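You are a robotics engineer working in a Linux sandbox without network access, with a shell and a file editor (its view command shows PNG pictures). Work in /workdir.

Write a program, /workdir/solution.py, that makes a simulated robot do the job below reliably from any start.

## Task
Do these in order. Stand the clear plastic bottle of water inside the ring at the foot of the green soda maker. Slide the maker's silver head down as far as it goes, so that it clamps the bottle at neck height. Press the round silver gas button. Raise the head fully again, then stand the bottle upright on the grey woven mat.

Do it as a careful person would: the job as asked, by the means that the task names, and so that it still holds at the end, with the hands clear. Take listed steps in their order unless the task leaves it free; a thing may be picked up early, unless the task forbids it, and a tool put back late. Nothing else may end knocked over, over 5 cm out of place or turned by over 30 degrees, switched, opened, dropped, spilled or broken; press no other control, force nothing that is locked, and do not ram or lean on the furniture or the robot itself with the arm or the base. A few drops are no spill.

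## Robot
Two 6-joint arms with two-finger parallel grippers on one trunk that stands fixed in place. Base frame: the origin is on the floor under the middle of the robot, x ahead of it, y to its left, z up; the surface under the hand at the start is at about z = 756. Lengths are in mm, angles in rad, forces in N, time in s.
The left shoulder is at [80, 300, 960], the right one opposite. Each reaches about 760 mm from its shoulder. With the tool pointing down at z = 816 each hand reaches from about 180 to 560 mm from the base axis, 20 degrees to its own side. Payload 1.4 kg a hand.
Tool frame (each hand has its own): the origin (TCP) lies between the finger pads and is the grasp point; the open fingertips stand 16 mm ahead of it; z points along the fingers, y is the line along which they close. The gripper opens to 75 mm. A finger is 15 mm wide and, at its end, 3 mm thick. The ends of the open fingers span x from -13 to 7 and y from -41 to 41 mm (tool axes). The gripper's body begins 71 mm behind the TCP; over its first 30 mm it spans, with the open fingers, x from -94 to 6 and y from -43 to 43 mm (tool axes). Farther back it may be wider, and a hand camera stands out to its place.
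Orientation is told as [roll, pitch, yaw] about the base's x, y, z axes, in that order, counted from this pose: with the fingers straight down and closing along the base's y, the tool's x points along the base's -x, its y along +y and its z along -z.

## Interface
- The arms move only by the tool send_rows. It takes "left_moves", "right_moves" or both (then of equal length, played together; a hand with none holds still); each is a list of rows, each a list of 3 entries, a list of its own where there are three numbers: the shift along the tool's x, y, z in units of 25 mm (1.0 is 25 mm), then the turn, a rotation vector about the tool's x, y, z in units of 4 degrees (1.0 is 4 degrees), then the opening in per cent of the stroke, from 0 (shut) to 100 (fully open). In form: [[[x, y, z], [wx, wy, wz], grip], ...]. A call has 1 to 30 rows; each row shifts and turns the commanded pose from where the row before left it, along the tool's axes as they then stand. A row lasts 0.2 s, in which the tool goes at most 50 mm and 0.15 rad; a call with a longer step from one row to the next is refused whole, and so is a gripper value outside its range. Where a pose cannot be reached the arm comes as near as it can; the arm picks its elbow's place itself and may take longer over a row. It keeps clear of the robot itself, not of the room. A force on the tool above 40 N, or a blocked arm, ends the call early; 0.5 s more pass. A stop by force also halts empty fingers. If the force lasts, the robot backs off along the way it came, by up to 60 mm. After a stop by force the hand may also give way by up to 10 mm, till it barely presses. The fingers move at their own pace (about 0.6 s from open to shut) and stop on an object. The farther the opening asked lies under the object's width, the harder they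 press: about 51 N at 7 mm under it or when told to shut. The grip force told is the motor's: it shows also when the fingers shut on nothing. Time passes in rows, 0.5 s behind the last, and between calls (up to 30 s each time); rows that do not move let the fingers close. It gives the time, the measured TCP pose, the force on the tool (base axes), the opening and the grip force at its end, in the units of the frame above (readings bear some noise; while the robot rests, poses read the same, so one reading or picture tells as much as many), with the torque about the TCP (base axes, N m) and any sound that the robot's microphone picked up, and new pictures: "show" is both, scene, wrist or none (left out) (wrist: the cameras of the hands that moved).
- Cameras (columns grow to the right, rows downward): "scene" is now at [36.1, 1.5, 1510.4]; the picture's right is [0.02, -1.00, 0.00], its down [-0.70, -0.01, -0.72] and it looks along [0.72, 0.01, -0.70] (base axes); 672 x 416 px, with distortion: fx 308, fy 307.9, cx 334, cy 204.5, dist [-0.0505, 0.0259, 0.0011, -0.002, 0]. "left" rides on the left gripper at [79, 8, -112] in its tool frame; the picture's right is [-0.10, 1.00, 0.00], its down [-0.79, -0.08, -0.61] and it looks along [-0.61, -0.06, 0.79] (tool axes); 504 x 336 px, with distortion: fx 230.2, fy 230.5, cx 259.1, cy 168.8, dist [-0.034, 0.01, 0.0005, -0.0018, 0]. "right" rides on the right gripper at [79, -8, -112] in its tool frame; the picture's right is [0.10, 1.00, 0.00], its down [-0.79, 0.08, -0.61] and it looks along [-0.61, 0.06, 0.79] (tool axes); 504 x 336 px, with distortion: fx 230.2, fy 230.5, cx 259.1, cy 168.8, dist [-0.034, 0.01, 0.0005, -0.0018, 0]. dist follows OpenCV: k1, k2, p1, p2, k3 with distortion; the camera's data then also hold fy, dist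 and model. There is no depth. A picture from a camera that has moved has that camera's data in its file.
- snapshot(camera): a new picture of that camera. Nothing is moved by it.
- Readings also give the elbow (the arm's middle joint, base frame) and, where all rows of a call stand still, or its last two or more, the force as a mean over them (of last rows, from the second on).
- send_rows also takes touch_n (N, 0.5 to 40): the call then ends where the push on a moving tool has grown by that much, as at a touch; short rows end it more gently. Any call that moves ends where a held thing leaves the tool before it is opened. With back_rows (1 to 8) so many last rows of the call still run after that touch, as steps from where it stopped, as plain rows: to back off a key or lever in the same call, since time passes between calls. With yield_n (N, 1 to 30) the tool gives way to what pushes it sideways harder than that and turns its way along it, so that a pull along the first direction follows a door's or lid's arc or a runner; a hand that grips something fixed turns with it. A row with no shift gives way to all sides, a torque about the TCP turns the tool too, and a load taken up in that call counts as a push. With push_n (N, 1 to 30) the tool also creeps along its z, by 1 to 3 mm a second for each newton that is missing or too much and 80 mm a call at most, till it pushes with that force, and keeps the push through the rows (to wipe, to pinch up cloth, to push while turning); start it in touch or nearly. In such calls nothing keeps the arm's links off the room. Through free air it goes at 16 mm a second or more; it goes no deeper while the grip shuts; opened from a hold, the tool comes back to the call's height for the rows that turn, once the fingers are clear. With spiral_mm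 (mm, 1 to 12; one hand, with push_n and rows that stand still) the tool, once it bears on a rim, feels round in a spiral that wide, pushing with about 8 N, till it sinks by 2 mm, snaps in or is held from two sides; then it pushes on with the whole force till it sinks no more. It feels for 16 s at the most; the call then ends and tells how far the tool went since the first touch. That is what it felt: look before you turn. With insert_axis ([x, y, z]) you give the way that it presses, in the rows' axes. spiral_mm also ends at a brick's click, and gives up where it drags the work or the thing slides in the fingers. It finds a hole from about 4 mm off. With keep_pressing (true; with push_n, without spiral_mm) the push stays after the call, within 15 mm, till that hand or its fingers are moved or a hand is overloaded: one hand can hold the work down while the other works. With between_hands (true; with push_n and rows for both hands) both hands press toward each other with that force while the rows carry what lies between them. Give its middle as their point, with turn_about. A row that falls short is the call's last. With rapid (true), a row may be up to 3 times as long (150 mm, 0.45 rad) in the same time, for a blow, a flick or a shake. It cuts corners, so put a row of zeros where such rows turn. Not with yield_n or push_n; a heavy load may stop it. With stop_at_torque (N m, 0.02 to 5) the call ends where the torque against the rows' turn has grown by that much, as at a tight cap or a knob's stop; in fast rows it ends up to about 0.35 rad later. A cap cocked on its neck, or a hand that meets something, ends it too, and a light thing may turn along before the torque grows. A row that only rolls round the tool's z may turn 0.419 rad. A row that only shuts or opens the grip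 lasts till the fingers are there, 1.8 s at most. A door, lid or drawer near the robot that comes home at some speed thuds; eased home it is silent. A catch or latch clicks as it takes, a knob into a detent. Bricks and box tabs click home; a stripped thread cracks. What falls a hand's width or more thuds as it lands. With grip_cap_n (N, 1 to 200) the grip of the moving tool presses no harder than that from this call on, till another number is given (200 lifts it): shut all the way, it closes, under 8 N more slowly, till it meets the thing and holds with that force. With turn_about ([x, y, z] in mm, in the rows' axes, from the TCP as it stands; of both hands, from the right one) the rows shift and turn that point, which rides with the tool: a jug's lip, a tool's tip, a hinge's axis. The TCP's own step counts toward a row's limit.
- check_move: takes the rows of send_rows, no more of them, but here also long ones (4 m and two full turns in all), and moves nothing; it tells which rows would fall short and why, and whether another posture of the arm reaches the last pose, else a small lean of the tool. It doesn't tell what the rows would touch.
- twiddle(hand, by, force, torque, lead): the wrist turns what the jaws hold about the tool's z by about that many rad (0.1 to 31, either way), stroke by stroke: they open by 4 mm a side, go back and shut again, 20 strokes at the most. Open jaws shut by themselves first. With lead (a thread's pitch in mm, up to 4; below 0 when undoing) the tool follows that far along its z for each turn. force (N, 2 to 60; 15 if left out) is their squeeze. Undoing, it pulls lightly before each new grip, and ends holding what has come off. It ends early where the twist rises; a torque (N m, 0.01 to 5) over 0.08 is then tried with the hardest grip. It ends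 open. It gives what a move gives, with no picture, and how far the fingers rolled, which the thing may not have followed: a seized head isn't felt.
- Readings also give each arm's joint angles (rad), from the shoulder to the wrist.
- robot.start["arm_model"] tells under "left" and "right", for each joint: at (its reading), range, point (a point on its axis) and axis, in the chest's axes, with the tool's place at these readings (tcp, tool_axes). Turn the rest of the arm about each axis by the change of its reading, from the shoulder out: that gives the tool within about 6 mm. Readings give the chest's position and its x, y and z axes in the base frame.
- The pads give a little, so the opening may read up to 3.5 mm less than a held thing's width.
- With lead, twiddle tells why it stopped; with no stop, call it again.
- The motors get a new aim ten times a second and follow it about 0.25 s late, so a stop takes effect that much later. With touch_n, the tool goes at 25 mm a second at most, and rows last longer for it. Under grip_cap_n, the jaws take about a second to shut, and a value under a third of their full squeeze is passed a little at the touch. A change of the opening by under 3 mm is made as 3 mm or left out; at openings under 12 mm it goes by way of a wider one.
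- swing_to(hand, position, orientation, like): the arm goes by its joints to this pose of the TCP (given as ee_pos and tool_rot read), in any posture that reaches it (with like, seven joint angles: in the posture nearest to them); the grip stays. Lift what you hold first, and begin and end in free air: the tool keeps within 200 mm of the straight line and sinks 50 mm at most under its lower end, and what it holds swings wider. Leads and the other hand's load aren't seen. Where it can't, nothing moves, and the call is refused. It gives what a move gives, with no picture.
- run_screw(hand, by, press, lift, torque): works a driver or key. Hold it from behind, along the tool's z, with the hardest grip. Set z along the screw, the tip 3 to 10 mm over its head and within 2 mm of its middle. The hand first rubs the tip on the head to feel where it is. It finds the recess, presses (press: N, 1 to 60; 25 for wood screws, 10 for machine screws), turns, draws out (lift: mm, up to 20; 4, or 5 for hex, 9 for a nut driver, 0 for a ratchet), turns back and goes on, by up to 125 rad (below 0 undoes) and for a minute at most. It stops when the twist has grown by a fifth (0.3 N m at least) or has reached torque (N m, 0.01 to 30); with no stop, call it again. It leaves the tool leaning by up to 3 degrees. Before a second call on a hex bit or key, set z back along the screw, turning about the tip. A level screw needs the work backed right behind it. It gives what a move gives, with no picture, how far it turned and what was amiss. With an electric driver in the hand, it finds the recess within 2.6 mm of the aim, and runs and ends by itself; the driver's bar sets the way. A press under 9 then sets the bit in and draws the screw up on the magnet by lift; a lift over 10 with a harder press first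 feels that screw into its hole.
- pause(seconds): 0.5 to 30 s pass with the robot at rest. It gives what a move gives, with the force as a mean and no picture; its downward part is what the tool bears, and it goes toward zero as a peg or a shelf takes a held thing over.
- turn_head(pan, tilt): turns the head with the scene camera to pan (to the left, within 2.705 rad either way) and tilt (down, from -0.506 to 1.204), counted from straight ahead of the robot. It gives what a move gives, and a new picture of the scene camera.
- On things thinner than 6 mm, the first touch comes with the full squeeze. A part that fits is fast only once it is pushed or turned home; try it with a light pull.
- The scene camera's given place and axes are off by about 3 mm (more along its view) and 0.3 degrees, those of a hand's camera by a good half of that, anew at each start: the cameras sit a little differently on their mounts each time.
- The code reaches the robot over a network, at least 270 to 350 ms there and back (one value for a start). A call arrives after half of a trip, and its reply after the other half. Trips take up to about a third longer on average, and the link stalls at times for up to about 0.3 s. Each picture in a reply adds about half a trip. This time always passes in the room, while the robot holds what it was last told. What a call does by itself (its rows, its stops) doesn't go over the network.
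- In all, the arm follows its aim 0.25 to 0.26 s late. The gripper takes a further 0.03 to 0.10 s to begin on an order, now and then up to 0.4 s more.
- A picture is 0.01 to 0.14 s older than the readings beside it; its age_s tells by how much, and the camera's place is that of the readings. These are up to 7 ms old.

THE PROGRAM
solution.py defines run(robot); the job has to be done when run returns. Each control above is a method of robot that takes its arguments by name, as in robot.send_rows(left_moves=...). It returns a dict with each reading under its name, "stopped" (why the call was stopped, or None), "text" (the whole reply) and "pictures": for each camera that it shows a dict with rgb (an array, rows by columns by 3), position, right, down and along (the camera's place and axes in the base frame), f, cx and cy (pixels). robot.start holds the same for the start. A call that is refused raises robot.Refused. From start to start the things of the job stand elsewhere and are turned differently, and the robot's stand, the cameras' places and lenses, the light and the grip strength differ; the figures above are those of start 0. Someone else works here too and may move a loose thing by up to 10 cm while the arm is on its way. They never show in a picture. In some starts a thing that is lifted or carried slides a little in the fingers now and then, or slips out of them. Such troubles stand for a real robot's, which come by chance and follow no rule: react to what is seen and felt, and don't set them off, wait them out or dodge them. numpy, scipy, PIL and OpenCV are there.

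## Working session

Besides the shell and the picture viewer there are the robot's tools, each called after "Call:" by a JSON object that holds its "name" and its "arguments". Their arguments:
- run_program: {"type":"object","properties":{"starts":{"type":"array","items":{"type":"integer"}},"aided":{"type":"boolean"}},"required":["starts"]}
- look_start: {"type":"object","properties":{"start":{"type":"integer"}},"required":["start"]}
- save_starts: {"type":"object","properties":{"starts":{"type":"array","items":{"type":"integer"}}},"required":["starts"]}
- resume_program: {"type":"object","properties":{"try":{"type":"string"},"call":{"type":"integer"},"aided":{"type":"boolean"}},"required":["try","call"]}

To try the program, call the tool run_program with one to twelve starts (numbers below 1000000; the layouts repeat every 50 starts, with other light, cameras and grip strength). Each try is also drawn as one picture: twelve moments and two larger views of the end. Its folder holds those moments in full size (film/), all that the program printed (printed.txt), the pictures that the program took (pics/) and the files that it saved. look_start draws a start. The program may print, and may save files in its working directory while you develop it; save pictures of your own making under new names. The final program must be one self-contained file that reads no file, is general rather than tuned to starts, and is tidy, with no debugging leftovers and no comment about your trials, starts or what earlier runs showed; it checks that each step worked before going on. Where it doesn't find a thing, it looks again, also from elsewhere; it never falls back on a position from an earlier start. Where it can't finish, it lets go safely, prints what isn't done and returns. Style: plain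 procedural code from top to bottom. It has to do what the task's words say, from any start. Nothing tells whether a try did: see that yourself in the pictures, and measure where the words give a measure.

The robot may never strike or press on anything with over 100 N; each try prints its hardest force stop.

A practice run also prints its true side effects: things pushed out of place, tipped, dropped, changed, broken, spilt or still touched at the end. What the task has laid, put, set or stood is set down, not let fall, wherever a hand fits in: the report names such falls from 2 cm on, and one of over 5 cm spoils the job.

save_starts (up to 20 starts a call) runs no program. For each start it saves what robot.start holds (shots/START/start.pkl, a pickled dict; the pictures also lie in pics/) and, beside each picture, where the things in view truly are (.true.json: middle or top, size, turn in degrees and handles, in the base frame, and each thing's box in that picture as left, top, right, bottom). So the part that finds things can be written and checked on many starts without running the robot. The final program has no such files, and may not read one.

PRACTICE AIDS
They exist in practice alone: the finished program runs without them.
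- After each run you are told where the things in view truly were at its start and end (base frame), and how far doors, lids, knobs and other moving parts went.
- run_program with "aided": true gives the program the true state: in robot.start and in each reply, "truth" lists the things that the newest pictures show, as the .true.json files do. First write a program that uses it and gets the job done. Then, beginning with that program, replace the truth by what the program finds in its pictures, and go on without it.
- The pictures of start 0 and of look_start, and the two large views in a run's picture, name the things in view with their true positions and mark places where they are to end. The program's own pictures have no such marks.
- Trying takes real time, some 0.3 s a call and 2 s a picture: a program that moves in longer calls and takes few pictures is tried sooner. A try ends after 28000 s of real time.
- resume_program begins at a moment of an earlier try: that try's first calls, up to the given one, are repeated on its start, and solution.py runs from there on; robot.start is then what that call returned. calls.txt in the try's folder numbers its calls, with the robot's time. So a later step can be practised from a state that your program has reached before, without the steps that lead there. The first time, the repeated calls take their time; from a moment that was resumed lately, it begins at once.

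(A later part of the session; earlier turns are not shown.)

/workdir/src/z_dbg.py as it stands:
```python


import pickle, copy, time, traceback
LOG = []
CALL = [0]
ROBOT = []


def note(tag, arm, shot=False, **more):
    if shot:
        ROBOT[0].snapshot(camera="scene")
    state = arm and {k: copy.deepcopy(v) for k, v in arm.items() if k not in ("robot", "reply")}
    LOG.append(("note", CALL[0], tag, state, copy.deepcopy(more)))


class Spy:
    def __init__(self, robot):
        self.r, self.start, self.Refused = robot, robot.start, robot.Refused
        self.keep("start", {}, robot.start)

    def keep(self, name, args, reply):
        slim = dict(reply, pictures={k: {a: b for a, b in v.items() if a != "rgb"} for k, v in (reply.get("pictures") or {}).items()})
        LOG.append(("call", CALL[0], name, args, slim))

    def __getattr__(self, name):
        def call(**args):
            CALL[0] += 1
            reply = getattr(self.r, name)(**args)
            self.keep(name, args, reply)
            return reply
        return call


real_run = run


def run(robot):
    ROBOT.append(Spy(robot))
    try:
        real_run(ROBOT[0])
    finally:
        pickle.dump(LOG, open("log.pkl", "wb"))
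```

```bash
cd /workdir/dev; python rl.py 13 0 play 93 215 | cut -c1-150
```

```text
93 161s play R [ 426. -165. 1123.] dp [-2.3 -0.5  2.1] dR [0.4 0.1 0.4] ld0.0 F [0.7, -0.6, 2.0] w 75.0 
94 162s play R [ 426. -165. 1123.] dp [-2.3 -0.5  2. ] dR [0.2 0.2 0.4] ld0.0 F [0.2, -0.4, 1.5] w 75.0 
95 164s play R [ 428. -165. 1121.] dp [-0.6 -0.3  0.2] dR [ 0.4 -0.2  0.1] ld0.0 F [-0.1, -1.7, 2.7] w 75.0 
96 165s play R [ 428. -165. 1121.] dp [-0.6 -0.3  0.1] dR [ 0.3 -0.2  0.1] ld0.0 F [0.1, 0.3, 1.5] w 75.0 
98 168s play R [ 434. -164. 1118.] dp [-0.6 -0.2 -0.2] dR [ 0.3 -0.2  0.1] ld0.0 F [-0.7, 0.6, 1.9] w 75.0 
99 171s play R [ 419. -336. 1116.] dp [-0.6  0.3  0.8] dR [-0.   0.3 -0.6] ld0.0 F [-0.6, 1.3, 3.0] w 75.0 
100 172s play R [ 419. -336. 1116.] dp [-0.5  0.3  0.8] dR [-0.   0.3 -0.6] ld0.0 F [1.1, 0.3, 2.6] w 75.0 
102 176s play R [ 418. -337.  969.] dp [-1.8 -0.1  1.9] dR [-0.1  0.  -0.5] ld0.0 F [-0.1, 1.2, 2.9] w 75.0 
103 177s play R [ 418. -336.  964.] dp [-1.5  1.  -3.8] dR [-0.3  0.4  0.5] ld0.0 F [-1.1, -0.1, -2.1] w 75.0 
104 178s play R [ 419. -337.  967.] dp [-0.5 -0.3 -0.1] dR [-0.  -0.3  0.1] ld0.0 F [-0.7, -0.3, 0.7] w 75.0 
105 179s play R [ 419. -337.  967.] dp [-0.5 -0.3 -0.1] dR [ 0.1 -0.3  0.1] ld0.0 F [-0.7, 0.2, 0.3] w 75.0 
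107 182s play R [ 452. -306.  961.] dp [-4.4 -0.6 -6.1] dR [-0.3  0.3  0.8] ld0.0 F [-0.9, -1.1, -2.8] w 75.0 
108 184s play R [ 455. -305.  966.] dp [-0.6  0.  -1.3] dR [0.  0.3 0.4] ld0.0 F [0.6, -0.8, -1.1] w 75.0 
109 185s play R [ 456. -305.  966.] dp [-0.5  0.  -1.2] dR [0.1 0.3 0.3] ld0.0 F [-0.2, -1.1, -1.6] w 75.0 
110 188s play R [ 472. -290.  972.] dp [-1.   0.5  4.3] dR [ 0.2 -0.2 -0.9] ld0.0 F [-3.7, 0.1, 0.8] w 75.0 
111 189s play R [ 473. -291.  965.] dp [-0.   0.2 -2.2] dR [0.2 0.1 0.5] ld0.0 F [-3.0, 1.3, 1.8] w 75.0 
112 190s play R [ 473. -291.  967.] dp [ 0.7 -0.1 -0.6] dR [0.  0.  0.1] ld0.0 F [-1.7, 0.6, -0.5] w 75.0 
113 192s play R [ 473. -291.  967.] dp [ 0.7  0.3 -0.5] dR [-0.1  0.   0. ] ld0.0 F [-2.1, 1.0, -0.1] w 43.1 
115 195s play R [ 469. -291.  978.] dp [-3.5  0.3 -7.9] dR [-0.2  0.7  0.5] ld6.2 F [2.1, 0.9, -11.1] w 43.1 
116 196s play R [ 471. -290.  983.] dp [-1.6  0.6 -2.9] dR [0.  0.3 0.3] ld6.2 F [-0.5, 0.4, -9.9] w 43.1 
118 200s play R [ 419. -174.  982.] dp [ 0.1 -0.6 -3.3] dR [0.2 0.4 0.2] ld6.2 F [3.8, -1.1, -6.2] w 42.9 
119 202s play R [ 418. -173.  984.] dp [-1.2  0.2 -1.8] dR [-0.2  0.2  0.2] ld6.2 F [0.5, -1.4, -2.5] w 42.9 
120 203s play R [ 418. -174.  984.] dp [-1.1 -0.1 -1.8] dR [-0.2  0.1  0.3] ld6.2 F [0.6, 0.5, -6.0] w 42.9 
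121 205s play R [ 410. -182. 1002.] dp [-0.2  0.6 -2.5] dR [0.1 0.6 0.2] ld6.2 F [7.3, 1.5, -8.1] w 42.9 
123 208s play R [ 439. -150. 1000.] dp [-5.  -1.1 -5.4] dR [-0.   0.5  0.4] ld6.2 F [-6.1, -0.9, -3.0] w 42.9 
124 209s play R [ 443. -150. 1006.] dp [-0.7 -0.6  0.7] dR [-0.1 -0.1 -0.1] ld6.2 F [-2.3, -1.4, -7.4] w 42.9 
126 212s play R [ 470. -117. 1001.] dp [-5.2 -1.1 -4.2] dR [-0.2  0.4  0.4] ld6.2 F [-3.6, -2.2, -5.6] w 42.9 
127 214s play R [ 474. -116. 1004.] dp [-1.2 -0.9 -0.6] dR [0.2 0.2 0.1] ld6.2 F [-3.6, -1.2, -6.1] w 42.9 
129 217s play R [505. -82. 999.] dp [-4.9 -2.3 -3.3] dR [-0.2  0.3  0.4] ld6.2 F [-5.6, -3.1, -3.4] w 42.9 
130 218s play R [ 508.  -79. 1002.] dp [-1.7  0.6 -0.3] dR [0.3 0.  0.2] ld6.2 F [-4.7, -2.8, -5.3] w 42.9 
131 220s play R [ 510.  -79. 1001.] dp [ 0.6  0.1 -1.1] dR [0.  0.3 0. ] ld6.2 F [-6.4, -1.9, -2.7] w 42.9 
133 222s play R [ 513.  -78. 1000.] dp [-0.1  0.8 -1.9] dR [-0.1  0.2  0. ] ld6.2 F [-8.2, -2.0, -5.7] w 42.9 
134 223s play R [ 514.  -78. 1001.] dp [ 0.2  0.9 -0.8] dR [-0.2  0.1 -0. ] ld6.2 F [-4.0, -1.3, -6.4] w 42.9 
136 226s play R [517. -77. 994.] dp [ 5.   3.2 14.3] dR [-0.4 -1.8 -0.9] ld6.2 F [0.9, 0.9, -1.3] w 42.9 
137 228s play R [512. -78. 992.] dp [ 0.3  2.  12.2] dR [-0.4 -2.4 -1.1] ld0.0 F [2.6, 0.4, 2.4] w 42.9 
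139 231s play R [506. -79. 998.] dp [ 1.7 -0.4 -4.2] dR [0.1 0.1 0.1] ld6.2 F [7.0, 2.2, -10.6] w 42.9 
140 233s play R [ 503.  -78. 1000.] dp [-0.8  0.2 -2.3] dR [-0.1  0.3  0.1] ld6.2 F [4.4, 1.0, -8.4] w 42.9 
141 234s play R [ 503.  -78. 1000.] dp [-1.5  0.3 -2.5] dR [-0.1  0.5  0.3] ld6.2 F [3.5, 0.8, -9.0] w 42.9 
142 235s play R [ 503.  -79. 1000.] dp [-1.3 -0.  -2.4] dR [-0.1  0.5  0.2] ld6.2 F [1.1, -0.3, -8.6] w 42.9 
144 238s play R [ 512.  -76. 1009.] dp [-4.2 -0.1  6.3] dR [-0.1 -0.5 -0.2] ld6.2 F [-6.9, -1.6, -4.9] w 42.9 
145 239s play R [ 514.  -76. 1000.] dp [-1.5  0.  -2.7] dR [-0.1  0.4  0.2] ld6.2 F [-4.6, -1.2, -4.8] w 42.9 
146 240s play R [ 516.  -76. 1001.] dp [-0.   0.  -1.1] dR [0.  0.2 0.1] ld6.2 F [-4.3, -1.6, -5.7] w 42.9 
148 242s play R [ 516.  -77. 1002.] dp [ 4.2  1.8 -0.7] dR [-0.1  0.1  0.1] ld6.2 F [1.9, 1.8, -6.1] w 42.9 
149 244s play R [513. -78. 997.] dp [ 1.4  0.9 -5. ] dR [-0.1  0.7  0.3] ld6.2 F [4.1, 2.3, -7.5] w 42.9 
150 245s play R [ 512.  -79. 1001.] dp [-0.2 -0.4 -1.5] dR [0.2 0.1 0.1] ld6.2 F [4.2, 2.4, -7.4] w 42.9 
151 246s play R [ 511.  -79. 1001.] dp [-0.3 -0.3 -1.1] dR [0.2 0.2 0.1] ld6.2 F [4.3, 2.5, -7.3] w 42.9 
153 248s play R [ 511.  -79. 1001.] dp [-1.7 -1.1 -1.2] dR [0.2 0.2 0.1] ld6.2 F [2.2, 1.2, -6.3] w 42.9 
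154 250s play R [ 511.  -79. 1001.] dp [-1.9 -0.6 -1.1] dR [0.2 0.2 0.1] ld6.2 F [0.6, 0.4, -6.9] w 42.9 
155 251s play R [ 512.  -78. 1004.] dp [-1.5 -0.3  1.5] dR [-0.4 -0.3 -0.2] ld6.2 F [-3.4, -0.5, -6.7] w 42.9 
156 252s play R [ 513.  -78. 1006.] dp [ 0.2 -0.4  3.3] dR [-0.1 -0.4 -0.2] ld6.2 F [-5.4, -0.4, -6.4] w 42.9 
158 255s play R [516. -78. 994.] dp [ 3.3  0.9 14.1] dR [-0.1 -1.7 -0.9] ld6.2 F [0.3, 0.1, -1.3] w 42.9 
159 258s play R [513. -77. 992.] dp [ 0.5  1.8 11.4] dR [-0.2 -1.8 -0.7] ld0.0 F [1.8, -0.1, 4.0] w 42.9 
161 261s play R [ 505.  -77. 1002.] dp [ 1.1 -0.3 -0.9] dR [-0.1 -0.7 -0.3] ld6.2 F [3.3, 0.8, -11.4] w 42.9 
163 264s play R [ 510.  -76. 1002.] dp [-5.2 -0.4 -0.9] dR [ 0.  -0.1 -0.1] ld6.2 F [-4.1, -0.5, -5.1] w 42.9 
164 265s play R [ 513.  -75. 1001.] dp [-1.4  0.6 -1.4] dR [-0.2 -0.  -0. ] ld6.2 F [-5.1, -1.6, -8.7] w 42.9 
165 266s play R [ 514.  -76. 1002.] dp [-0.4  0.  -0.4] dR [-0.2  0.1  0.1] ld6.2 F [-3.7, -1.2, -5.7] w 42.9 
167 268s play R [ 516.  -78. 1002.] dp [ 0.1  0.6 -0.5] dR [-0.1  0.   0.1] ld6.2 F [-3.6, -0.9, -4.8] w 42.9 
169 271s play R [ 520.  -76. 1000.] dp [ 3.5  2.5 19.4] dR [-0.2 -2.7 -0.6] ld6.2 F [0.8, 0.2, -1.4] w 42.9 
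170 274s play R [516. -75. 998.] dp [ 0.2  3.1 17.5] dR [-0.3 -3.  -0.6] ld0.0 F [2.8, 1.3, 3.6] w 42.9 
172 277s play R [ 512.  -71. 1001.] dp [-0.5 -1.2 -1.5] dR [ 0.  -0.7 -0.2] ld6.2 F [1.7, -1.0, -8.6] w 42.9 
173 278s play R [ 512.  -71. 1002.] dp [-0.3 -0.7 -0.4] dR [ 0.4 -0.  -0.1] ld6.2 F [1.9, -0.9, -4.5] w 42.9 
175 281s play R [ 522.  -67. 1003.] dp [-9.2  1.5  0.2] dR [-0.8  0.4  0.3] ld6.2 F [-10.3, -3.7, -6.3] w 42.9 
176 282s play R [ 528.  -64. 1005.] dp [-3.2  3.8  3. ] dR [-1.2 -0.1 -0. ] ld6.2 F [-9.9, -3.4, -4.9] w 42.9 
177 283s play R [ 529.  -65. 1005.] dp [-2.5  3.7  2.8] dR [-1.2 -0.6 -0.3] ld6.2 F [-11.0, -1.5, -3.1] w 42.9 
178 284s play R [ 529.  -65. 1005.] dp [-2.3  3.5  2.7] dR [-1.1 -0.6 -0.2] ld6.2 F [-10.0, -2.0, -2.7] w 42.9 
180 287s play R [ 529.  -65. 1005.] dp [1.8 2.9 3. ] dR [-1.  -0.6 -0.2] ld6.2 F [-3.0, -1.9, -3.5] w 42.9 
181 288s play R [ 528.  -64. 1004.] dp [1.1 3.  1.8] dR [-1.  -0.5 -0.2] ld6.2 F [-2.0, -1.1, -4.1] w 42.9 
182 289s play R [ 525.  -64. 1001.] dp [-1.5  3.5 -1. ] dR [-0.8 -0.3 -0.1] ld6.2 F [-0.3, -0.7, -6.2] w 42.9 
183 291s play R [ 525.  -64. 1001.] dp [-1.7  3.1 -1. ] dR [-0.8 -0.2 -0.1] ld6.2 F [1.0, 2.2, -8.6] w 42.9 
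185 294s play R [ 525.  -64. 1000.] dp [-1.   1.3 19.1] dR [-0.5 -2.2 -0.3] ld6.2 F [-1.0, 0.3, -1.2] w 42.9 
186 296s play R [523. -61. 997.] dp [-2.7  3.8 16.5] dR [-0.8 -2.8  0.1] ld0.0 F [1.2, -0.5, 3.3] w 42.9 
188 299s play R [523. -63. 998.] dp [-2.5  2.7 17.4] dR [-0.8 -2.9  0.2] ld0.0 F [0.8, -0.7, -0.6] w 74.8 
189 302s play R [ 449. -142.  969.] dp [  0.3   2.5 -11.4] dR [-0.7 -2.3  0.2] ld0.0 F [4.9, 2.0, -4.3] w 74.8 
192 306s play R [ 443. -150. 1108.] dp [ -5.9  -5.7 -13.1] dR [-0.6 -2.5  0.1] ld0.0 F [-0.7, 1.0, -3.2] w 74.8 
193 308s play R [ 419. -161. 1106.] dp [ -4.3  -7.1 -14.9] dR [-1.  -2.6  0.8] ld0.0 F [-2.7, -0.2, -5.2] w 74.8 
194 309s play R [ 419. -161. 1106.] dp [ -4.4  -7.1 -14.5] dR [-1.1 -2.6  0.7] ld0.0 F [-0.5, -0.3, -1.9] w 74.8 
195 310s play R [ 419. -153. 1112.] dp [-4.7  0.8 -8.9] dR [-0.8 -1.7 -0.7] ld0.0 F [-2.8, -1.4, -2.0] w 74.8 
196 312s play R [ 422. -151. 1105.] dp [ -1.7   2.6 -15.8] dR [-0.8 -0.7 -0.4] ld0.0 F [-1.9, -2.3, -3.3] w 74.8 
197 313s play R [ 422. -152. 1105.] dp [ -1.3   1.5 -15.6] dR [-0.8 -0.7 -0.3] ld0.0 F [-2.8, -0.2, -2.4] w 74.8 
198 314s play R [ 422. -152. 1105.] dp [ -1.3   1.6 -15.5] dR [-0.8 -0.7 -0.3] ld0.0 F [-2.9, -0.3, -1.3] w 74.8 
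199 316s play R [ 422. -151. 1103.] dp [ -1.6   2.7 -18.5] dR [-1.2 -0.2 -0.5] ld0.0 F [-2.5, 1.2, -2.3] w 74.8 
200 317s play R [ 423. -151. 1105.] dp [ -0.8   2.6 -16.3] dR [-1.1 -0.4 -0.5] ld0.0 F [1.4, 1.6, 0.7] w 74.8 
201 319s play R [ 423. -151. 1105.] dp [ -0.8   2.6 -16.2] dR [-1.  -0.4 -0.4] ld0.0 F [-1.3, 0.9, -0.5] w 74.8 
202 320s play R [ 423. -152. 1105.] dp [ -0.7   1.7 -16.1] dR [-1.  -0.4 -0.3] ld0.0 F [0.0, 1.6, -0.4] w 74.8 
203 321s play R [ 423. -152. 1105.] dp [ -0.6   1.8 -16. ] dR [-1.  -0.4 -0.2] ld0.0 F [-0.5, 0.5, -1.8] w 74.8 
204 323s play R [ 423. -151. 1113.] dp [-0.4  2.8 -8.2] dR [-0.4 -1.3 -0.5] ld0.0 F [-0.8, 0.6, 1.5] w 74.8 
205 324s play R [ 425. -152. 1111.] dp [  1.    1.7 -10.4] dR [-0.3 -1.2 -0.4] ld0.0 F [-0.7, 0.6, 1.7] w 74.8 
206 326s play R [ 425. -152. 1110.] dp [  1.    1.2 -10.5] dR [-0.3 -1.3 -0.5] ld0.0 F [0.3, 1.6, 1.7] w 74.8 
207 327s play R [ 424. -152. 1109.] dp [  0.1   1.3 -12.1] dR [-0.6 -1.  -0.7] ld0.0 F [-2.2, 0.2, -0.4] w 74.8 
208 328s play R [ 424. -152. 1109.] dp [  0.1   1.3 -12.1] dR [-0.6 -1.  -0.7] ld0.0 F [-2.4, 0.7, -0.3] w 74.8 
209 330s play R [ 426. -152. 1109.] dp [  2.1   1.7 -11.6] dR [-0.8 -1.2 -0.7] ld0.0 F [2.4, 0.8, 1.8] w 74.8 
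210 331s play R [ 424. -151. 1112.] dp [ 0.7  2.2 -8.7] dR [-0.8 -1.5 -1. ] ld0.0 F [1.6, 1.3, -0.5] w 74.8 
211 332s play R [ 424. -151. 1113.] dp [ 0.2  2.4 -8. ] dR [-0.9 -1.6 -1. ] ld0.0 F [1.2, 0.4, 1.4] w 74.8 
212 334s play R [ 423. -151. 1114.] dp [-0.3  2.5 -7.2] dR [-0.9 -1.8 -1.1] ld0.0 F [3.4, -0.6, 0.7] w 74.8 
213 335s play R [ 423. -151. 1114.] dp [-0.4  2.5 -7.3] dR [-0.8 -1.8 -1.1] ld0.0 F [2.7, -0.3, 1.1] w 74.8 
214 337s play R [ 424. -154. 1113.] dp [-0.8  1.8 -7.4] dR [-0.8 -1.8 -1.4] ld0.0 F [0.7, 1.2, 0.0] w 0.0 
215 338s play R [ 424. -154. 1133.] dp [ -1.3   1.7 -13.4] dR [-0.8 -1.1 -1. ] ld0.0 F [0.3, 0.3, -3.3] w 0.0 
```

```bash
cd /workdir; ls; ls dev src; wc -l src/*; cat build.py; cat src/a_head.py
```

```text
build.py
dev
pics
runs
shots
solution.py
src
start0
v
dev:
d1.py
errs.py
fit1.pkl
geo.py
gt12.pkl
kin.py
mont.py
p1.py
rl.py
s1.py
s2.py
s3.py
s4.py
sol.py
t1.py
t2.py
t3.py
t4.py
t5.py
t6.py
t7.py
t8.py
tab.py
v2.py
v3.py
v4.py
v5.py
v6.py
vis.py
x1.py
x2.py
x3.py
x4.py
x5.py
x6.py
x7.py
xlib.py

src:
a_head.py
b_see.py
c_arm.py
d_job.py
z_dbg.py
   49 src/a_head.py
  254 src/b_see.py
  215 src/c_arm.py
  457 src/d_job.py
   42 src/z_dbg.py
 1017 total
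import sys,re
src=''.join(open(f'/workdir/src/{n}.py').read() for n in ('a_head','b_see','c_arm','d_job'))
src=re.sub(r'(?m)^ *print\(.*#DBG\n','',src)
if 'final' in sys.argv: out=re.sub(r'(?m)^.*#DBG\n','',src)
else: out=src+open('/workdir/src/z_dbg.py').read()
open('/workdir/solution.py','w').write(out)
open('/workdir/dev/sol.py','w').write(re.sub(r'(?m)^.*#DBG\n','',src))
print(len(out.split('\n')),'lines')
"""Fizz a bottle of water in the soda maker, then stand it on the mat.

The head camera finds the maker, the bottle and the mat by fitting outlines to picture edges.
The same fit in a hand's camera tells where that hand truly is, as its readings are off.
Lengths are in mm, angles in rad, forces in N.
"""
import warnings

import cv2
import numpy as np
from scipy.ndimage import gaussian_filter
from scipy.spatial.transform import Rotation

UP = np.array([0.0, 0.0, 1.0])
DEG = np.pi / 180
RNG = np.random.default_rng(0)
TABLE = 756.5

# The maker in its own frame: origin in the middle of the ring, x toward the column.
# Each part is a rounded block: middle x, half length, half width, corner radius, bottom, top.
FOOT = (53, 115, 65, 42, -20, 0)
COLUMN = (118, 44.5, 50, 28.5, 0, 370)
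HEAD = (12.5, 60, 44.5, 30, 286, 329.5)
BUTTON = (118, 19.5, 19.5, 19.4, 370, 377)
HEAD_TRAVEL = 58
SEAT = TABLE - FOOT[4]

# The bottle's wall from the bottom up: height, radius.
BOTTLE = ((2, 40), (150, 40), (199, 22), (225, 21.7))
NECK = 211

BOTTLE_WEIGHT = 6.2

# Handling it: the neck sits near the fingertips and leans back, so that the hand passes under the head.
GRIP_AHEAD = 3
LEAN = 3.5 * DEG
OVER_TABLE, OVER_RING = 18, 18
FOOT_BERTH = 104
TIP_BELOW_TCP = 10

# The arm's six driven joints: their range, and their stiffness in N mm per rad.
LOWEST = np.array([-2.58, -1.53, 0.45, -1.53, -1.53, -2.06])
HIGHEST = np.array([2.58, 2.05, 3.05, 1.53, 1.53, 2.06])
STIFFNESS = np.array([80e3, 80e3, 80e3, 11e3, 11e3, 11e3])
SHOULDER_OUT, UPPER_ARM, FOREARM, ELBOW_BEND, WRIST = 20, 264, 252.3, 0.24, 73.9
WRIST_TO_TCP = np.array([43.6, 0, 166.6])
FINGERS_DOWN = np.diag([-1.0, 1.0, -1.0])
FOLDED = [-0.35, 1.6, 0.3, 0, 0]
SAFE_HEIGHT = 1115
```

```bash
cd /workdir; cat src/b_see.py
```

```text
# ---------------------------------------------------------------- pictures

def turn_by(vector):
    return Rotation.from_rotvec(vector).as_matrix()


def heading(azimuth):
    return np.array([np.cos(azimuth), np.sin(azimuth), 0.0])


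def project(picture, points):
    d = points - picture["position"]
    depth = np.maximum(d @ picture["along"], 1e-3)
    x = np.clip(d @ picture["right"] / depth, -2, 2)
    y = np.clip(d @ picture["down"] / depth, -2, 2)
    k1, k2, p1, p2, k3 = picture["dist"]
    r = x * x + y * y
    s = 1 + r * (k1 + r * (k2 + r * k3))
    u = picture["cx"] + picture["f"] * (x * s + 2 * p1 * x * y + p2 * (r + 2 * x * x))
    v = picture["cy"] + picture["fy"] * (y * s + 2 * p2 * x * y + p1 * (r + 2 * y * y))
    return np.stack([u, v], -1).astype(np.float32)


def values_at(picture, image, points):
    """The image's values at a two-dimensional array of points, zero outside the picture."""
    return cv2.remap(image.astype(np.float32), project(picture, points), None, cv2.INTER_LINEAR)


def level_grid(z, step):
    """Points that cover the robot's reach at one height."""
    x, y = np.meshgrid(np.arange(100, 900, step), np.arange(-700, 800, step))
    return np.dstack([x, y, np.full(x.shape, z)]).astype(float)


def colours(picture):
    return gaussian_filter(picture["rgb"].astype(np.float32), (0.7, 0.7, 0)).transpose(2, 0, 1)


def saturation(picture):
    rgb = colours(picture)
    return (rgb.max(0) - rgb.min(0)) / (rgb.max(0) + 10)


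def edge_field(picture, blur=0.8, glints=1):
    """Edge directions as doubled-angle vectors, near length one however faint the edge is.
    Highlights narrower than glints pixels are left out."""
    red, green, blue = picture["rgb"].astype(np.float32).transpose(2, 0, 1)
    grey = cv2.morphologyEx(gaussian_filter((red + green + blue) / 3, 0.4), cv2.MORPH_OPEN, np.ones((1, glints)))
    field = 0
    for layers in ([grey], [red - green, (red + green) / 2 - blue]):
        slopes = [gaussian_filter(a, blur, (0, 1)) + 1j * gaussian_filter(a, blur, (1, 0)) for a in layers]
        energy = sum(np.abs(s) ** 2 for s in slopes).astype(np.float32)
        field = field + sum(s * s for s in slopes) / (cv2.dilate(energy, np.ones((3, 3))) + 3 * np.median(energy) + 1e-6)
    return np.dstack([field.real, field.imag]).astype(np.float32) / 2


def fit_outline(picture, field, outline, pivot, spread, samples=4000, kept=120):
    """Shift an outline (rows of point and tangent) and turn it about the pivot till it lies on edges.
    spread holds the likely size of the shift and turn. Returns shift, rotation and score."""
    pixels = project(picture, outline[:, :3])
    outline = outline[((pixels > 0) & (pixels < field.shape[1::-1])).all(1)]
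    if len(outline) < 20:
        return np.zeros(3), np.eye(3), 0.0
    along = project(picture, outline[:, :3] + outline[:, 3:]) - project(picture, outline[:, :3])
    doubled = 2 * np.arctan2(along[:, 0], -along[:, 1])
    normals = np.c_[np.cos(doubled), np.sin(doubled)].ravel() / len(outline)

    def scores(tries):
        moves = tries * spread
        points = (outline[:, :3] - pivot) @ turn_by(-moves[:, 3:]) + pivot + moves[:, None, :3]
        return values_at(picture, field, points).reshape(len(tries), -1) @ normals - 0.003 * (tries ** 2).sum(1)

    tries = RNG.normal(size=(samples, 6)) * np.greater(spread, 0)
    score = np.concatenate([scores(part) for part in np.array_split(tries, samples // 2000 + 1)])
    best = np.argsort(-score)[:kept]
    tries, score = tries[best], score[best]
    for generation in range(60):
        apart = tries[RNG.integers(kept, size=kept)] - tries[RNG.integers(kept, size=kept)]
        if generation < 30:
            step = 0.1 * (RNG.normal(size=tries.shape) * np.greater(spread, 0) + apart)
        else:
            step = tries[np.argsort(-score)[RNG.integers(kept // 10, size=kept)]] - tries + 0.6 * apart
        fresh = tries + step * RNG.random((kept, 1)) ** 0.5
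        fresh_score = scores(fresh)
        better = fresh_score > score
        tries[better], score[better] = fresh[better], fresh_score[better]
    move = tries[score.argmax()] * spread
    return move[:3], turn_by(move[3:]), score.max()


# ---------------------------------------------------------------- outlines

def placed(outline, origin, rotation):
    return np.c_[outline[:, :3] @ rotation.T + origin, outline[:, 3:] @ rotation.T]


def block_rim(block, step):
    """Evenly spaced points round a block, with their tangents."""
    middle, length, width, radius = block[:4]
    a = np.linspace(0, 2 * np.pi, 81) + 0.01
    x = middle + np.sign(np.cos(a)) * (length - radius) + radius * np.cos(a)
    y = np.sign(np.sin(a)) * (width - radius) + radius * np.sin(a)
    way = np.r_[0, np.cumsum(np.hypot(np.diff(x), np.diff(y)))]
    at = np.arange(0, way[-1], step)
    rim, ahead = (np.c_[np.interp(s, way, x), np.interp(s, way, y)] for s in (at, at + 1))
    return rim, ahead - rim


def inside_block(block, points):
    middle, length, width, radius, bottom, top = block
    corner = np.abs(points[..., :2] - [middle, 0]) - [length - radius, width - radius]
    within = np.linalg.norm(np.maximum(corner, 0), axis=-1) < radius - 1
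    return within & (points[..., 2] > bottom + 1) & (points[..., 2] < top - 1)


def maker_outline(eye, maker, parts=(FOOT, COLUMN, HEAD, BUTTON), step=7):
    """The edges of these parts of the maker that can be seen from the eye."""
    rotation = turn_by(UP * maker["yaw"])
    eye = (eye - maker["seat"]) @ rotation
    blocks = {block: block for block in (FOOT, COLUMN, BUTTON)}
    blocks[HEAD] = HEAD[:4] + (HEAD[4] - maker["drop"], HEAD[5] - maker["drop"])
    rows = []
    for part in parts:
        middle, bottom, top = blocks[part][0], *blocks[part][4:]
        rim, tangents = block_rim(part, step)
        for z in (top,) if part in (COLUMN, BUTTON) else (top, bottom):
            rows += [[*point, z, *tangent, 0] for point, tangent in zip(rim, tangents)]
        rim = block_rim(part, 1)[0]
        bearing = np.angle((rim - eye[:2]) @ [1, 1j] / complex(middle - eye[0], -eye[1]))
        for side in (rim[bearing.argmin()], rim[bearing.argmax()]):
            rows += [[*side, z, 0, 0, 1] for z in np.arange(bottom + step / 2, top, step)]
    rows = np.array(rows)
    to_eye = eye - rows[:, :3]
    to_eye /= np.linalg.norm(to_eye, axis=1, keepdims=True)
    rays = rows[:, None, :3] + to_eye[:, None] * np.geomspace(3, 450, 60)[:, None]
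    hidden = np.any([inside_block(block, rays).any(1) for block in blocks.values()], 0)
    return placed(rows[~hidden], maker["seat"], rotation)


def bottle_outline(eye, foot, axis=UP, up_to=225, step=4):
    """The bottle's outline as seen from the eye, as far as a height on it."""
    rotation = turn_by(np.cross(UP, axis))
    eye = (eye - foot) @ rotation
    facing, distance = np.arctan2(eye[1], eye[0]), np.hypot(eye[0], eye[1])
    rows = []
    for (z0, r0), (z1, r1) in zip(BOTTLE, BOTTLE[1:]):
        slope = (r1 - r0) / (z1 - z0)
        grazing = (r0 + slope * (eye[2] - z0)) / distance
        for side in (-1, 1) if abs(grazing) < 1 else ():
            out = heading(facing + side * np.arccos(grazing))
            rows += [[*(out * (r0 + slope * (z - z0)) + UP * z), *(out * slope + UP)]
                     for z in np.arange(z0 + step / 2, z1, step)]
    for (z, radius), span in ((BOTTLE[0], 1.5), (BOTTLE[-1], np.pi)):
        rows += [[*(heading(a) * radius + UP * z), *heading(a + np.pi / 2)]
                 for a in facing + np.linspace(-span, span, int(2.5 * span * radius / step))]
    rows = np.array(rows)
    return placed(rows[rows[:, 2] <= up_to], foot, rotation)


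# ---------------------------------------------------------------- finding things with the head camera

def fit_maker(picture, field, maker, reach, parts=(FOOT, COLUMN, HEAD, BUTTON)):
    """The maker's place within about reach of a guess, and the fit's score."""
    outline = maker_outline(picture["position"], maker, parts)
    shift, rotation, score = fit_outline(picture, field, outline, maker["seat"], [reach, reach, 0, 0, 0, reach / 100])
    return dict(maker, seat=maker["seat"] + shift, yaw=maker["yaw"] + np.arctan2(rotation[1, 0], rotation[0, 0])), score


def find_maker(picture, drop):
    """Start from the near end of each large green patch. None if no patch fits."""
    red, green, blue = colours(picture)
    grid = level_grid(TABLE + 10, 4)
    mask = values_at(picture, (green - np.maximum(red, 0.9 * blue)) / (green + red + 20), grid) > 0.04
    count, labels, stats, _ = cv2.connectedComponentsWithStats(cv2.morphologyEx(mask.astype(np.uint8), cv2.MORPH_OPEN, np.ones((3, 3))))
    field, fits = edge_field(picture), []
    for label in [k for k in range(1, count) if stats[k, cv2.CC_STAT_AREA] > 400]:
        away = grid[labels == label] - picture["position"]
        distance = np.hypot(away[:, 0], away[:, 1])
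        front = away[distance < distance.min() + 25].mean(0)
        bearing = np.arctan2(front[1], front[0])
        seat = np.r_[(picture["position"] + front + 50 * heading(bearing))[:2], SEAT]
        for yaw in bearing + np.array([-25, 0, 25]) * DEG:
            fits.append(fit_maker(picture, field, dict(seat=seat, yaw=yaw, drop=drop), 15))
    if not fits:
        return None
    maker, score = fit_maker(picture, field, max(fits, key=lambda fit: fit[1])[0], 4)
    print("maker score", score)  #DBG
    return maker if score > 0.25 else None


def head_drop(picture, maker):
    """How far the maker's head stands below its highest place."""
    field, fits = edge_field(picture), []
    maker = fit_maker(picture, field, maker, 2, (FOOT, COLUMN, BUTTON))[0]
    for drop in np.linspace(0, HEAD_TRAVEL, 4):
        outline = maker_outline(picture["position"], dict(maker, drop=drop), (HEAD,), 3)
        shift, _, score = fit_outline(picture, field, outline, maker["seat"], [0, 0, 10, 0, 0, 0], 500, 30)
        fits.append((score, drop - shift[2]))
    return max(fits)[1]


def fit_bottle(picture, field, foot, reach, lean=0.0, axis=UP, up_to=225):
    """The bottle's foot and axis near a guess, and the fit's score. The foot's height is taken as known."""
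    outline = bottle_outline(picture["position"], foot, axis, up_to)
    shift, rotation, score = fit_outline(picture, field, outline, foot, [reach, reach, 0, lean, lean, 0], 3000, 60)
    return foot + shift, rotation @ axis, score


def find_bottle(picture, near=None):
    """Where the bottle stands on the table: a pale shape of its width, with its outline. None if nowhere."""
    grid = level_grid(TABLE, 8)
    away = (grid - picture["position"]) * [1, 1, 0]
    away /= np.linalg.norm(away, axis=2, keepdims=True)
    across = np.cross(UP, away)
    colour = np.minimum(saturation(picture), 0.45)
    inside = np.mean([values_at(picture, colour, grid + UP * z + across * w) for z in (0, 50, 100, 150) for w in (-25, 0, 25)], 0)
    outside = np.mean([values_at(picture, colour, grid + UP * z + across * w) for z in (0, 50, 100, 150) for w in (-54, 54)]
                      + [values_at(picture, colour, grid - away * 58)] * 3, 0)
    paler = (outside - inside).astype(np.float32)
    if near is not None:
        paler[np.linalg.norm((grid - near)[..., :2], axis=2) > 160] = -1
    peaks = (paler == cv2.dilate(paler, np.ones((7, 7)))) & (paler > 0.04)
    field = edge_field(picture)
    fits = [fit_bottle(picture, field, foot, 12) for foot in grid[peaks][np.argsort(-paler[peaks])[:6]]]
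    print("bottle scores", np.round(sorted(f[2] for f in fits)[::-1], 2))  #DBG
    foot, _, score = max(fits, key=lambda fit: fit[2], default=(None, None, 0))
    return foot if score > 0.3 else None


def woven(picture):
    """Where the picture shows grey weave."""
    grey = picture["rgb"].astype(np.float32).mean(2)
    weave = gaussian_filter(np.abs(gaussian_filter(grey, 0.7) - gaussian_filter(grey, 2)) / (grey + 20), 2.5)
    return (saturation(picture) < 0.25) & (weave > 0.012)


def find_mat(picture):
    """Points on the woven patch within the tablecloth, and how far each lies from its edge. None if there is none."""
    red, green, blue = colours(picture)
    grid = level_grid(TABLE + 3, 4)
    cloth = values_at(picture, (red > 1.4 * green + 10) & (blue > 0.9 * green), grid) > 0.5
    cloth = cv2.morphologyEx(cloth.astype(np.uint8), cv2.MORPH_OPEN, np.ones((5, 5)))
    if not cloth.any():
        return None
    table = cv2.fillConvexPoly(np.zeros_like(cloth), cv2.convexHull(cv2.findNonZero(cloth)), 1)
    mask = (values_at(picture, woven(picture), grid) > 0.5) & (table > 0)
    mask = cv2.morphologyEx(mask.astype(np.uint8), cv2.MORPH_CLOSE, np.ones((3, 3)))
    depth = 4 * cv2.distanceTransform(np.pad(mask, 1), cv2.DIST_L2, 5)[1:-1, 1:-1]
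    if depth.max() < 65:
        return None
    labels = cv2.connectedComponents((depth > 55).astype(np.uint8))[1]
    on_mat = labels == labels.flat[depth.argmax()]
    return grid[on_mat], depth[on_mat]
```

```bash
cd /workdir; cat src/c_arm.py
```

```text
# ---------------------------------------------------------------- the arm's geometry

def aim(azimuth, dip=0.0, roll=0.0):
    """The tool's axes with the fingers along an azimuth, dipped below the level and rolled."""
    return turn_by(UP * azimuth) @ turn_by([0, dip - np.pi / 2, 0]) @ FINGERS_DOWN @ turn_by(UP * roll)


def turn_between(first, second):
    return Rotation.from_matrix(first.T @ second).as_rotvec()


def pose_at(arm, joints):
    out = heading(joints[0])
    side = np.cross(UP, out)
    upper, fore, link = (out * np.sin(a) + UP * np.cos(a) for a in np.cumsum(joints[1:4]) - [0, ELBOW_BEND, 0])
    z = link * np.cos(joints[4]) + side * np.sin(joints[4])
    x = turn_by(z * joints[5]) @ np.cross(side, link)
    rotation = np.c_[x, np.cross(z, x), z]
    wrist = arm["shoulder"] + SHOULDER_OUT * out + UPPER_ARM * upper + FOREARM * fore + WRIST * link
    return wrist + rotation @ WRIST_TO_TCP, rotation


def joints_for(arm, position, rotation):
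    x, _, z = rotation.T
    wrist = position - rotation @ WRIST_TO_TCP - arm["shoulder"]
    swing = np.arctan2(wrist[1], wrist[0])
    out = heading(swing)
    side = np.cross(UP, out)
    link = z - side * (z @ side)
    link /= np.linalg.norm(link)
    ahead, above = (wrist - WRIST * link) @ out - SHOULDER_OUT, (wrist - WRIST * link)[2]
    bend = np.arccos(np.clip((ahead ** 2 + above ** 2 - UPPER_ARM ** 2 - FOREARM ** 2) / (2 * UPPER_ARM * FOREARM), -1, 1))
    lean = np.arctan2(ahead, above) - np.arctan2(FOREARM * np.sin(bend), UPPER_ARM + FOREARM * np.cos(bend))
    pitch = (np.arctan2(link @ out, link[2]) - lean - bend - ELBOW_BEND + np.pi) % (2 * np.pi) - np.pi
    unrolled = np.cross(side, link)
    roll = np.arctan2(np.cross(unrolled, x) @ z, unrolled @ x)
    return np.array([swing, lean, bend + ELBOW_BEND, pitch, np.arcsin(np.clip(z @ side, -1, 1)), roll])


def per_newton(arm, joints):
    """What the soft joints must be told on top, for the tool to push upward with one newton."""
    heights = np.array([pose_at(arm, joints + step)[0][2] for step in 1e-4 * np.eye(6)])
    return (heights - pose_at(arm, joints)[0][2]) / 1e-4 / STIFFNESS


def read_pose(arm):
    reply, hand = arm["reply"], arm["hand"]
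    return np.array(reply[hand + "_ee_pos"]), Rotation.from_euler("xyz", reply[hand + "_tool_rot"]).as_matrix() @ FINGERS_DOWN


def corrected(arm, pose):
    """Where the tool truly is when the motors read this pose."""
    return pose[0] + arm["shift"], arm["turn"] @ pose[1]


def joints_to_reach(arm, position, rotation):
    return joints_for(arm, position - arm["shift"], arm["turn"].T @ rotation)


def strain(arm, position, rotation, load=0.0):
    """Zero for a pose well within the joints' range, growing toward its ends and beyond."""
    joints = joints_to_reach(arm, position, rotation)
    both = np.array([joints, joints + load * per_newton(arm, joints)]) if load else joints
    missed = np.linalg.norm(corrected(arm, pose_at(arm, joints))[0] - position)
    return 30 * max(0, 0.15 - np.minimum(both - LOWEST, HIGHEST - both).min()) + missed / 10


# ---------------------------------------------------------------- moving

def new_arm(robot, hand, side):
    arm = dict(robot=robot, hand=hand, side=side, reply=robot.start, grip=100, load=0.0, trim=np.zeros(6),
               shoulder=np.array(robot.start["chest position"]) + [60, -300 * side, 0],
               shift=np.zeros(3), turn=np.eye(3), sighted=False, parked=False, hold=None)
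    arm["want"] = arm["sent"] = joints_for(arm, *read_pose(arm))
    return arm


def swing(arm, joints):
    """Go to these joint angles outright, so that the robot's command and the one kept here agree."""
    position, rotation = pose_at(arm, joints)
    with warnings.catch_warnings():
        warnings.simplefilter("ignore")
        angles = Rotation.from_matrix(rotation @ FINGERS_DOWN).as_euler("xyz")
    arm["reply"] = arm["robot"].swing_to(hand=arm["hand"], position=position.tolist(), orientation=angles.tolist())
    arm.update(want=joints, sent=joints, load=0.0, trim=np.zeros(6))


def rows_between(arm, first, last):
    for count in range(1, 200):
        poses = [pose_at(arm, joints) for joints in np.linspace(first, last, count + 1)]
        steps = [((b[0] - a[0]) @ a[1], turn_between(a[1], b[1])) for a, b in zip(poses, poses[1:])]
        if all(np.linalg.norm(shift) < 48 and np.linalg.norm(turn) < 0.145 for shift, turn in steps):
            break
    return [[(shift / 25).tolist(), (turn / (4 * DEG)).tolist(), arm["grip"]] for shift, turn in steps]


def play(arm, path, show="none"):
    """Command a list of joint angles, a row each. Raises RuntimeError if the robot stops."""
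    path = np.clip([arm["sent"], *path], LOWEST, HIGHEST)
    rows = [row for first, last in zip(path, path[1:]) for row in rows_between(arm, first, last)]
    arm.update(sent=path[-1], parked=False)
    for k in range(0, len(rows), 30):
        arm["reply"] = arm["robot"].send_rows(**{arm["hand"] + "_moves": rows[k:k + 30]}, show=show)
        note("play", arm)  #DBG
        if arm["reply"]["stopped"]:
            arm["want"] = arm["sent"] = joints_for(arm, *read_pose(arm))
            arm.update(load=0.0, trim=np.zeros(6))
            raise RuntimeError(arm["reply"]["stopped"])
    return arm["reply"]


def follow(arm, poses, load=None, trim=None):
    """Lead the tool through true poses while the load it is to bear and the joints' trim change evenly.
    Where the wrist can't bend up far enough, the fingers dip."""
    load = arm["load"] if load is None else load
    trim = arm["trim"] if trim is None else trim
    path = []
    for share, (position, rotation) in zip(np.linspace(0, 1, len(poses) + 1)[1:], poses):
        across = np.cross(UP, rotation[:, 2])
        for dip in np.arange(0, 30) * DEG:
            want = joints_to_reach(arm, position, turn_by(across * dip) @ rotation)
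            told = (want + per_newton(arm, want) * (arm["load"] + (load - arm["load"]) * share)
                    + arm["trim"] + (trim - arm["trim"]) * share)
            if told[3] > LOWEST[3]:
                break
        path.append(told)
    arm.update(want=want, load=load, trim=trim)
    play(arm, path)


def wanted_pose(arm):
    return corrected(arm, pose_at(arm, arm["want"]))


def move(arm, position, rotation=None, load=None, step=30):
    """Go straight to a true pose. The trim fits one place only, so it fades on a long way."""
    start, start_rotation = wanted_pose(arm)
    turn = np.zeros(3) if rotation is None else turn_between(start_rotation, rotation)
    way = np.linalg.norm(position - start)
    change = 0 if load is None else abs(load - arm["load"])
    count = int(max(way / step, np.linalg.norm(turn) / 0.12, change / 1.2)) + 2
    poses = [(start + (position - start) * s, start_rotation @ turn_by(turn * s)) for s in np.linspace(0, 1, count + 1)[1:]]
    follow(arm, poses, load, arm["trim"] * (way < 45 and change == 0))


def settle(arm, within=1.5):
    """Trim out what friction and load keep the joints short of their aim."""
    for _ in range(3):
        (position, rotation), (goal, goal_rotation) = read_pose(arm), pose_at(arm, arm["want"])
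        if np.linalg.norm(position - goal) < within and np.linalg.norm(turn_between(rotation, goal_rotation)) < within * 0.7 * DEG:
            return
        trim = np.clip(arm["trim"] + 0.8 * (arm["want"] - joints_for(arm, position, rotation)), -0.04, 0.04)
        follow(arm, [wanted_pose(arm)] * 2, trim=trim)


def set_grip(arm, grip):
    arm["grip"] = grip
    return play(arm, [arm["sent"]] * 3)[arm["hand"] + "_width"]


def push(arm, direction, travel):
    """Push straight up (1) or down (-1) from about touching, a little harder each time, till a click
    or till the tool has gone the travel and goes no farther. Tells whether it clicked."""
    position, rotation = wanted_pose(arm)
    start = height = position[2]
    force, clicked = 7, False
    while force < 39 and not clicked:
        want = joints_to_reach(arm, np.r_[position[:2], height], rotation)
        ramp = np.linspace(2.5, force, int(force / 3) + 2)
        loads = direction * np.r_[ramp[1:], [force] * 4, ramp[-2::-1]]
        arm.update(want=want, load=loads[-1])
        clicked = "heard: click" in play(arm, want + arm["trim"] + np.outer(loads, per_newton(arm, want)))["text"]
        height, before = corrected(arm, read_pose(arm))[0][2], height
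        note("push", arm, force=force, gone=direction * (height - start), clicked=clicked)  #DBG
        if direction * (height - start) > travel + 45:
            break
        if direction * (height - before) < 5:
            if direction * (height - start) > travel:
                break
            force += 3
    move(arm, np.r_[position[:2], height - direction * 15], load=0.0)
    return clicked


def park(arm):
    """Fold the arm high up and turn it to its own side, out of the picture."""
    if arm["parked"]:
        return
    if read_pose(arm)[0][2] < 1050:
        play(arm, [arm["sent"] - [0, 0.7, 0, 0, 0, 0]])
    play(arm, [np.r_[arm["sent"][0], FOLDED]])
    swing(arm, np.r_[-0.8 * arm["side"], FOLDED])
    arm["parked"] = True


def travel(arms, arm, position, rotation):
    """Bring a hand to a pose by way of the safe height, with the other one parked."""
    for other in arms:
        if other is not arm:
            park(other)
    above = np.r_[position[:2], max(position[2], SAFE_HEIGHT)]
    if arm["parked"]:
        arm["want"] = joints_to_reach(arm, above, rotation)
        play(arm, [np.r_[arm["want"][0], FOLDED], arm["want"]])
    else:
        here = wanted_pose(arm)[0]
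        move(arm, np.r_[here[:2], max(here[2], above[2])])
        move(arm, above, rotation)


def back_off(arm, distance):
    position, rotation = wanted_pose(arm)
    move(arm, position - distance * heading(np.arctan2(rotation[1, 2], rotation[0, 2])), load=0.0, step=15)
```

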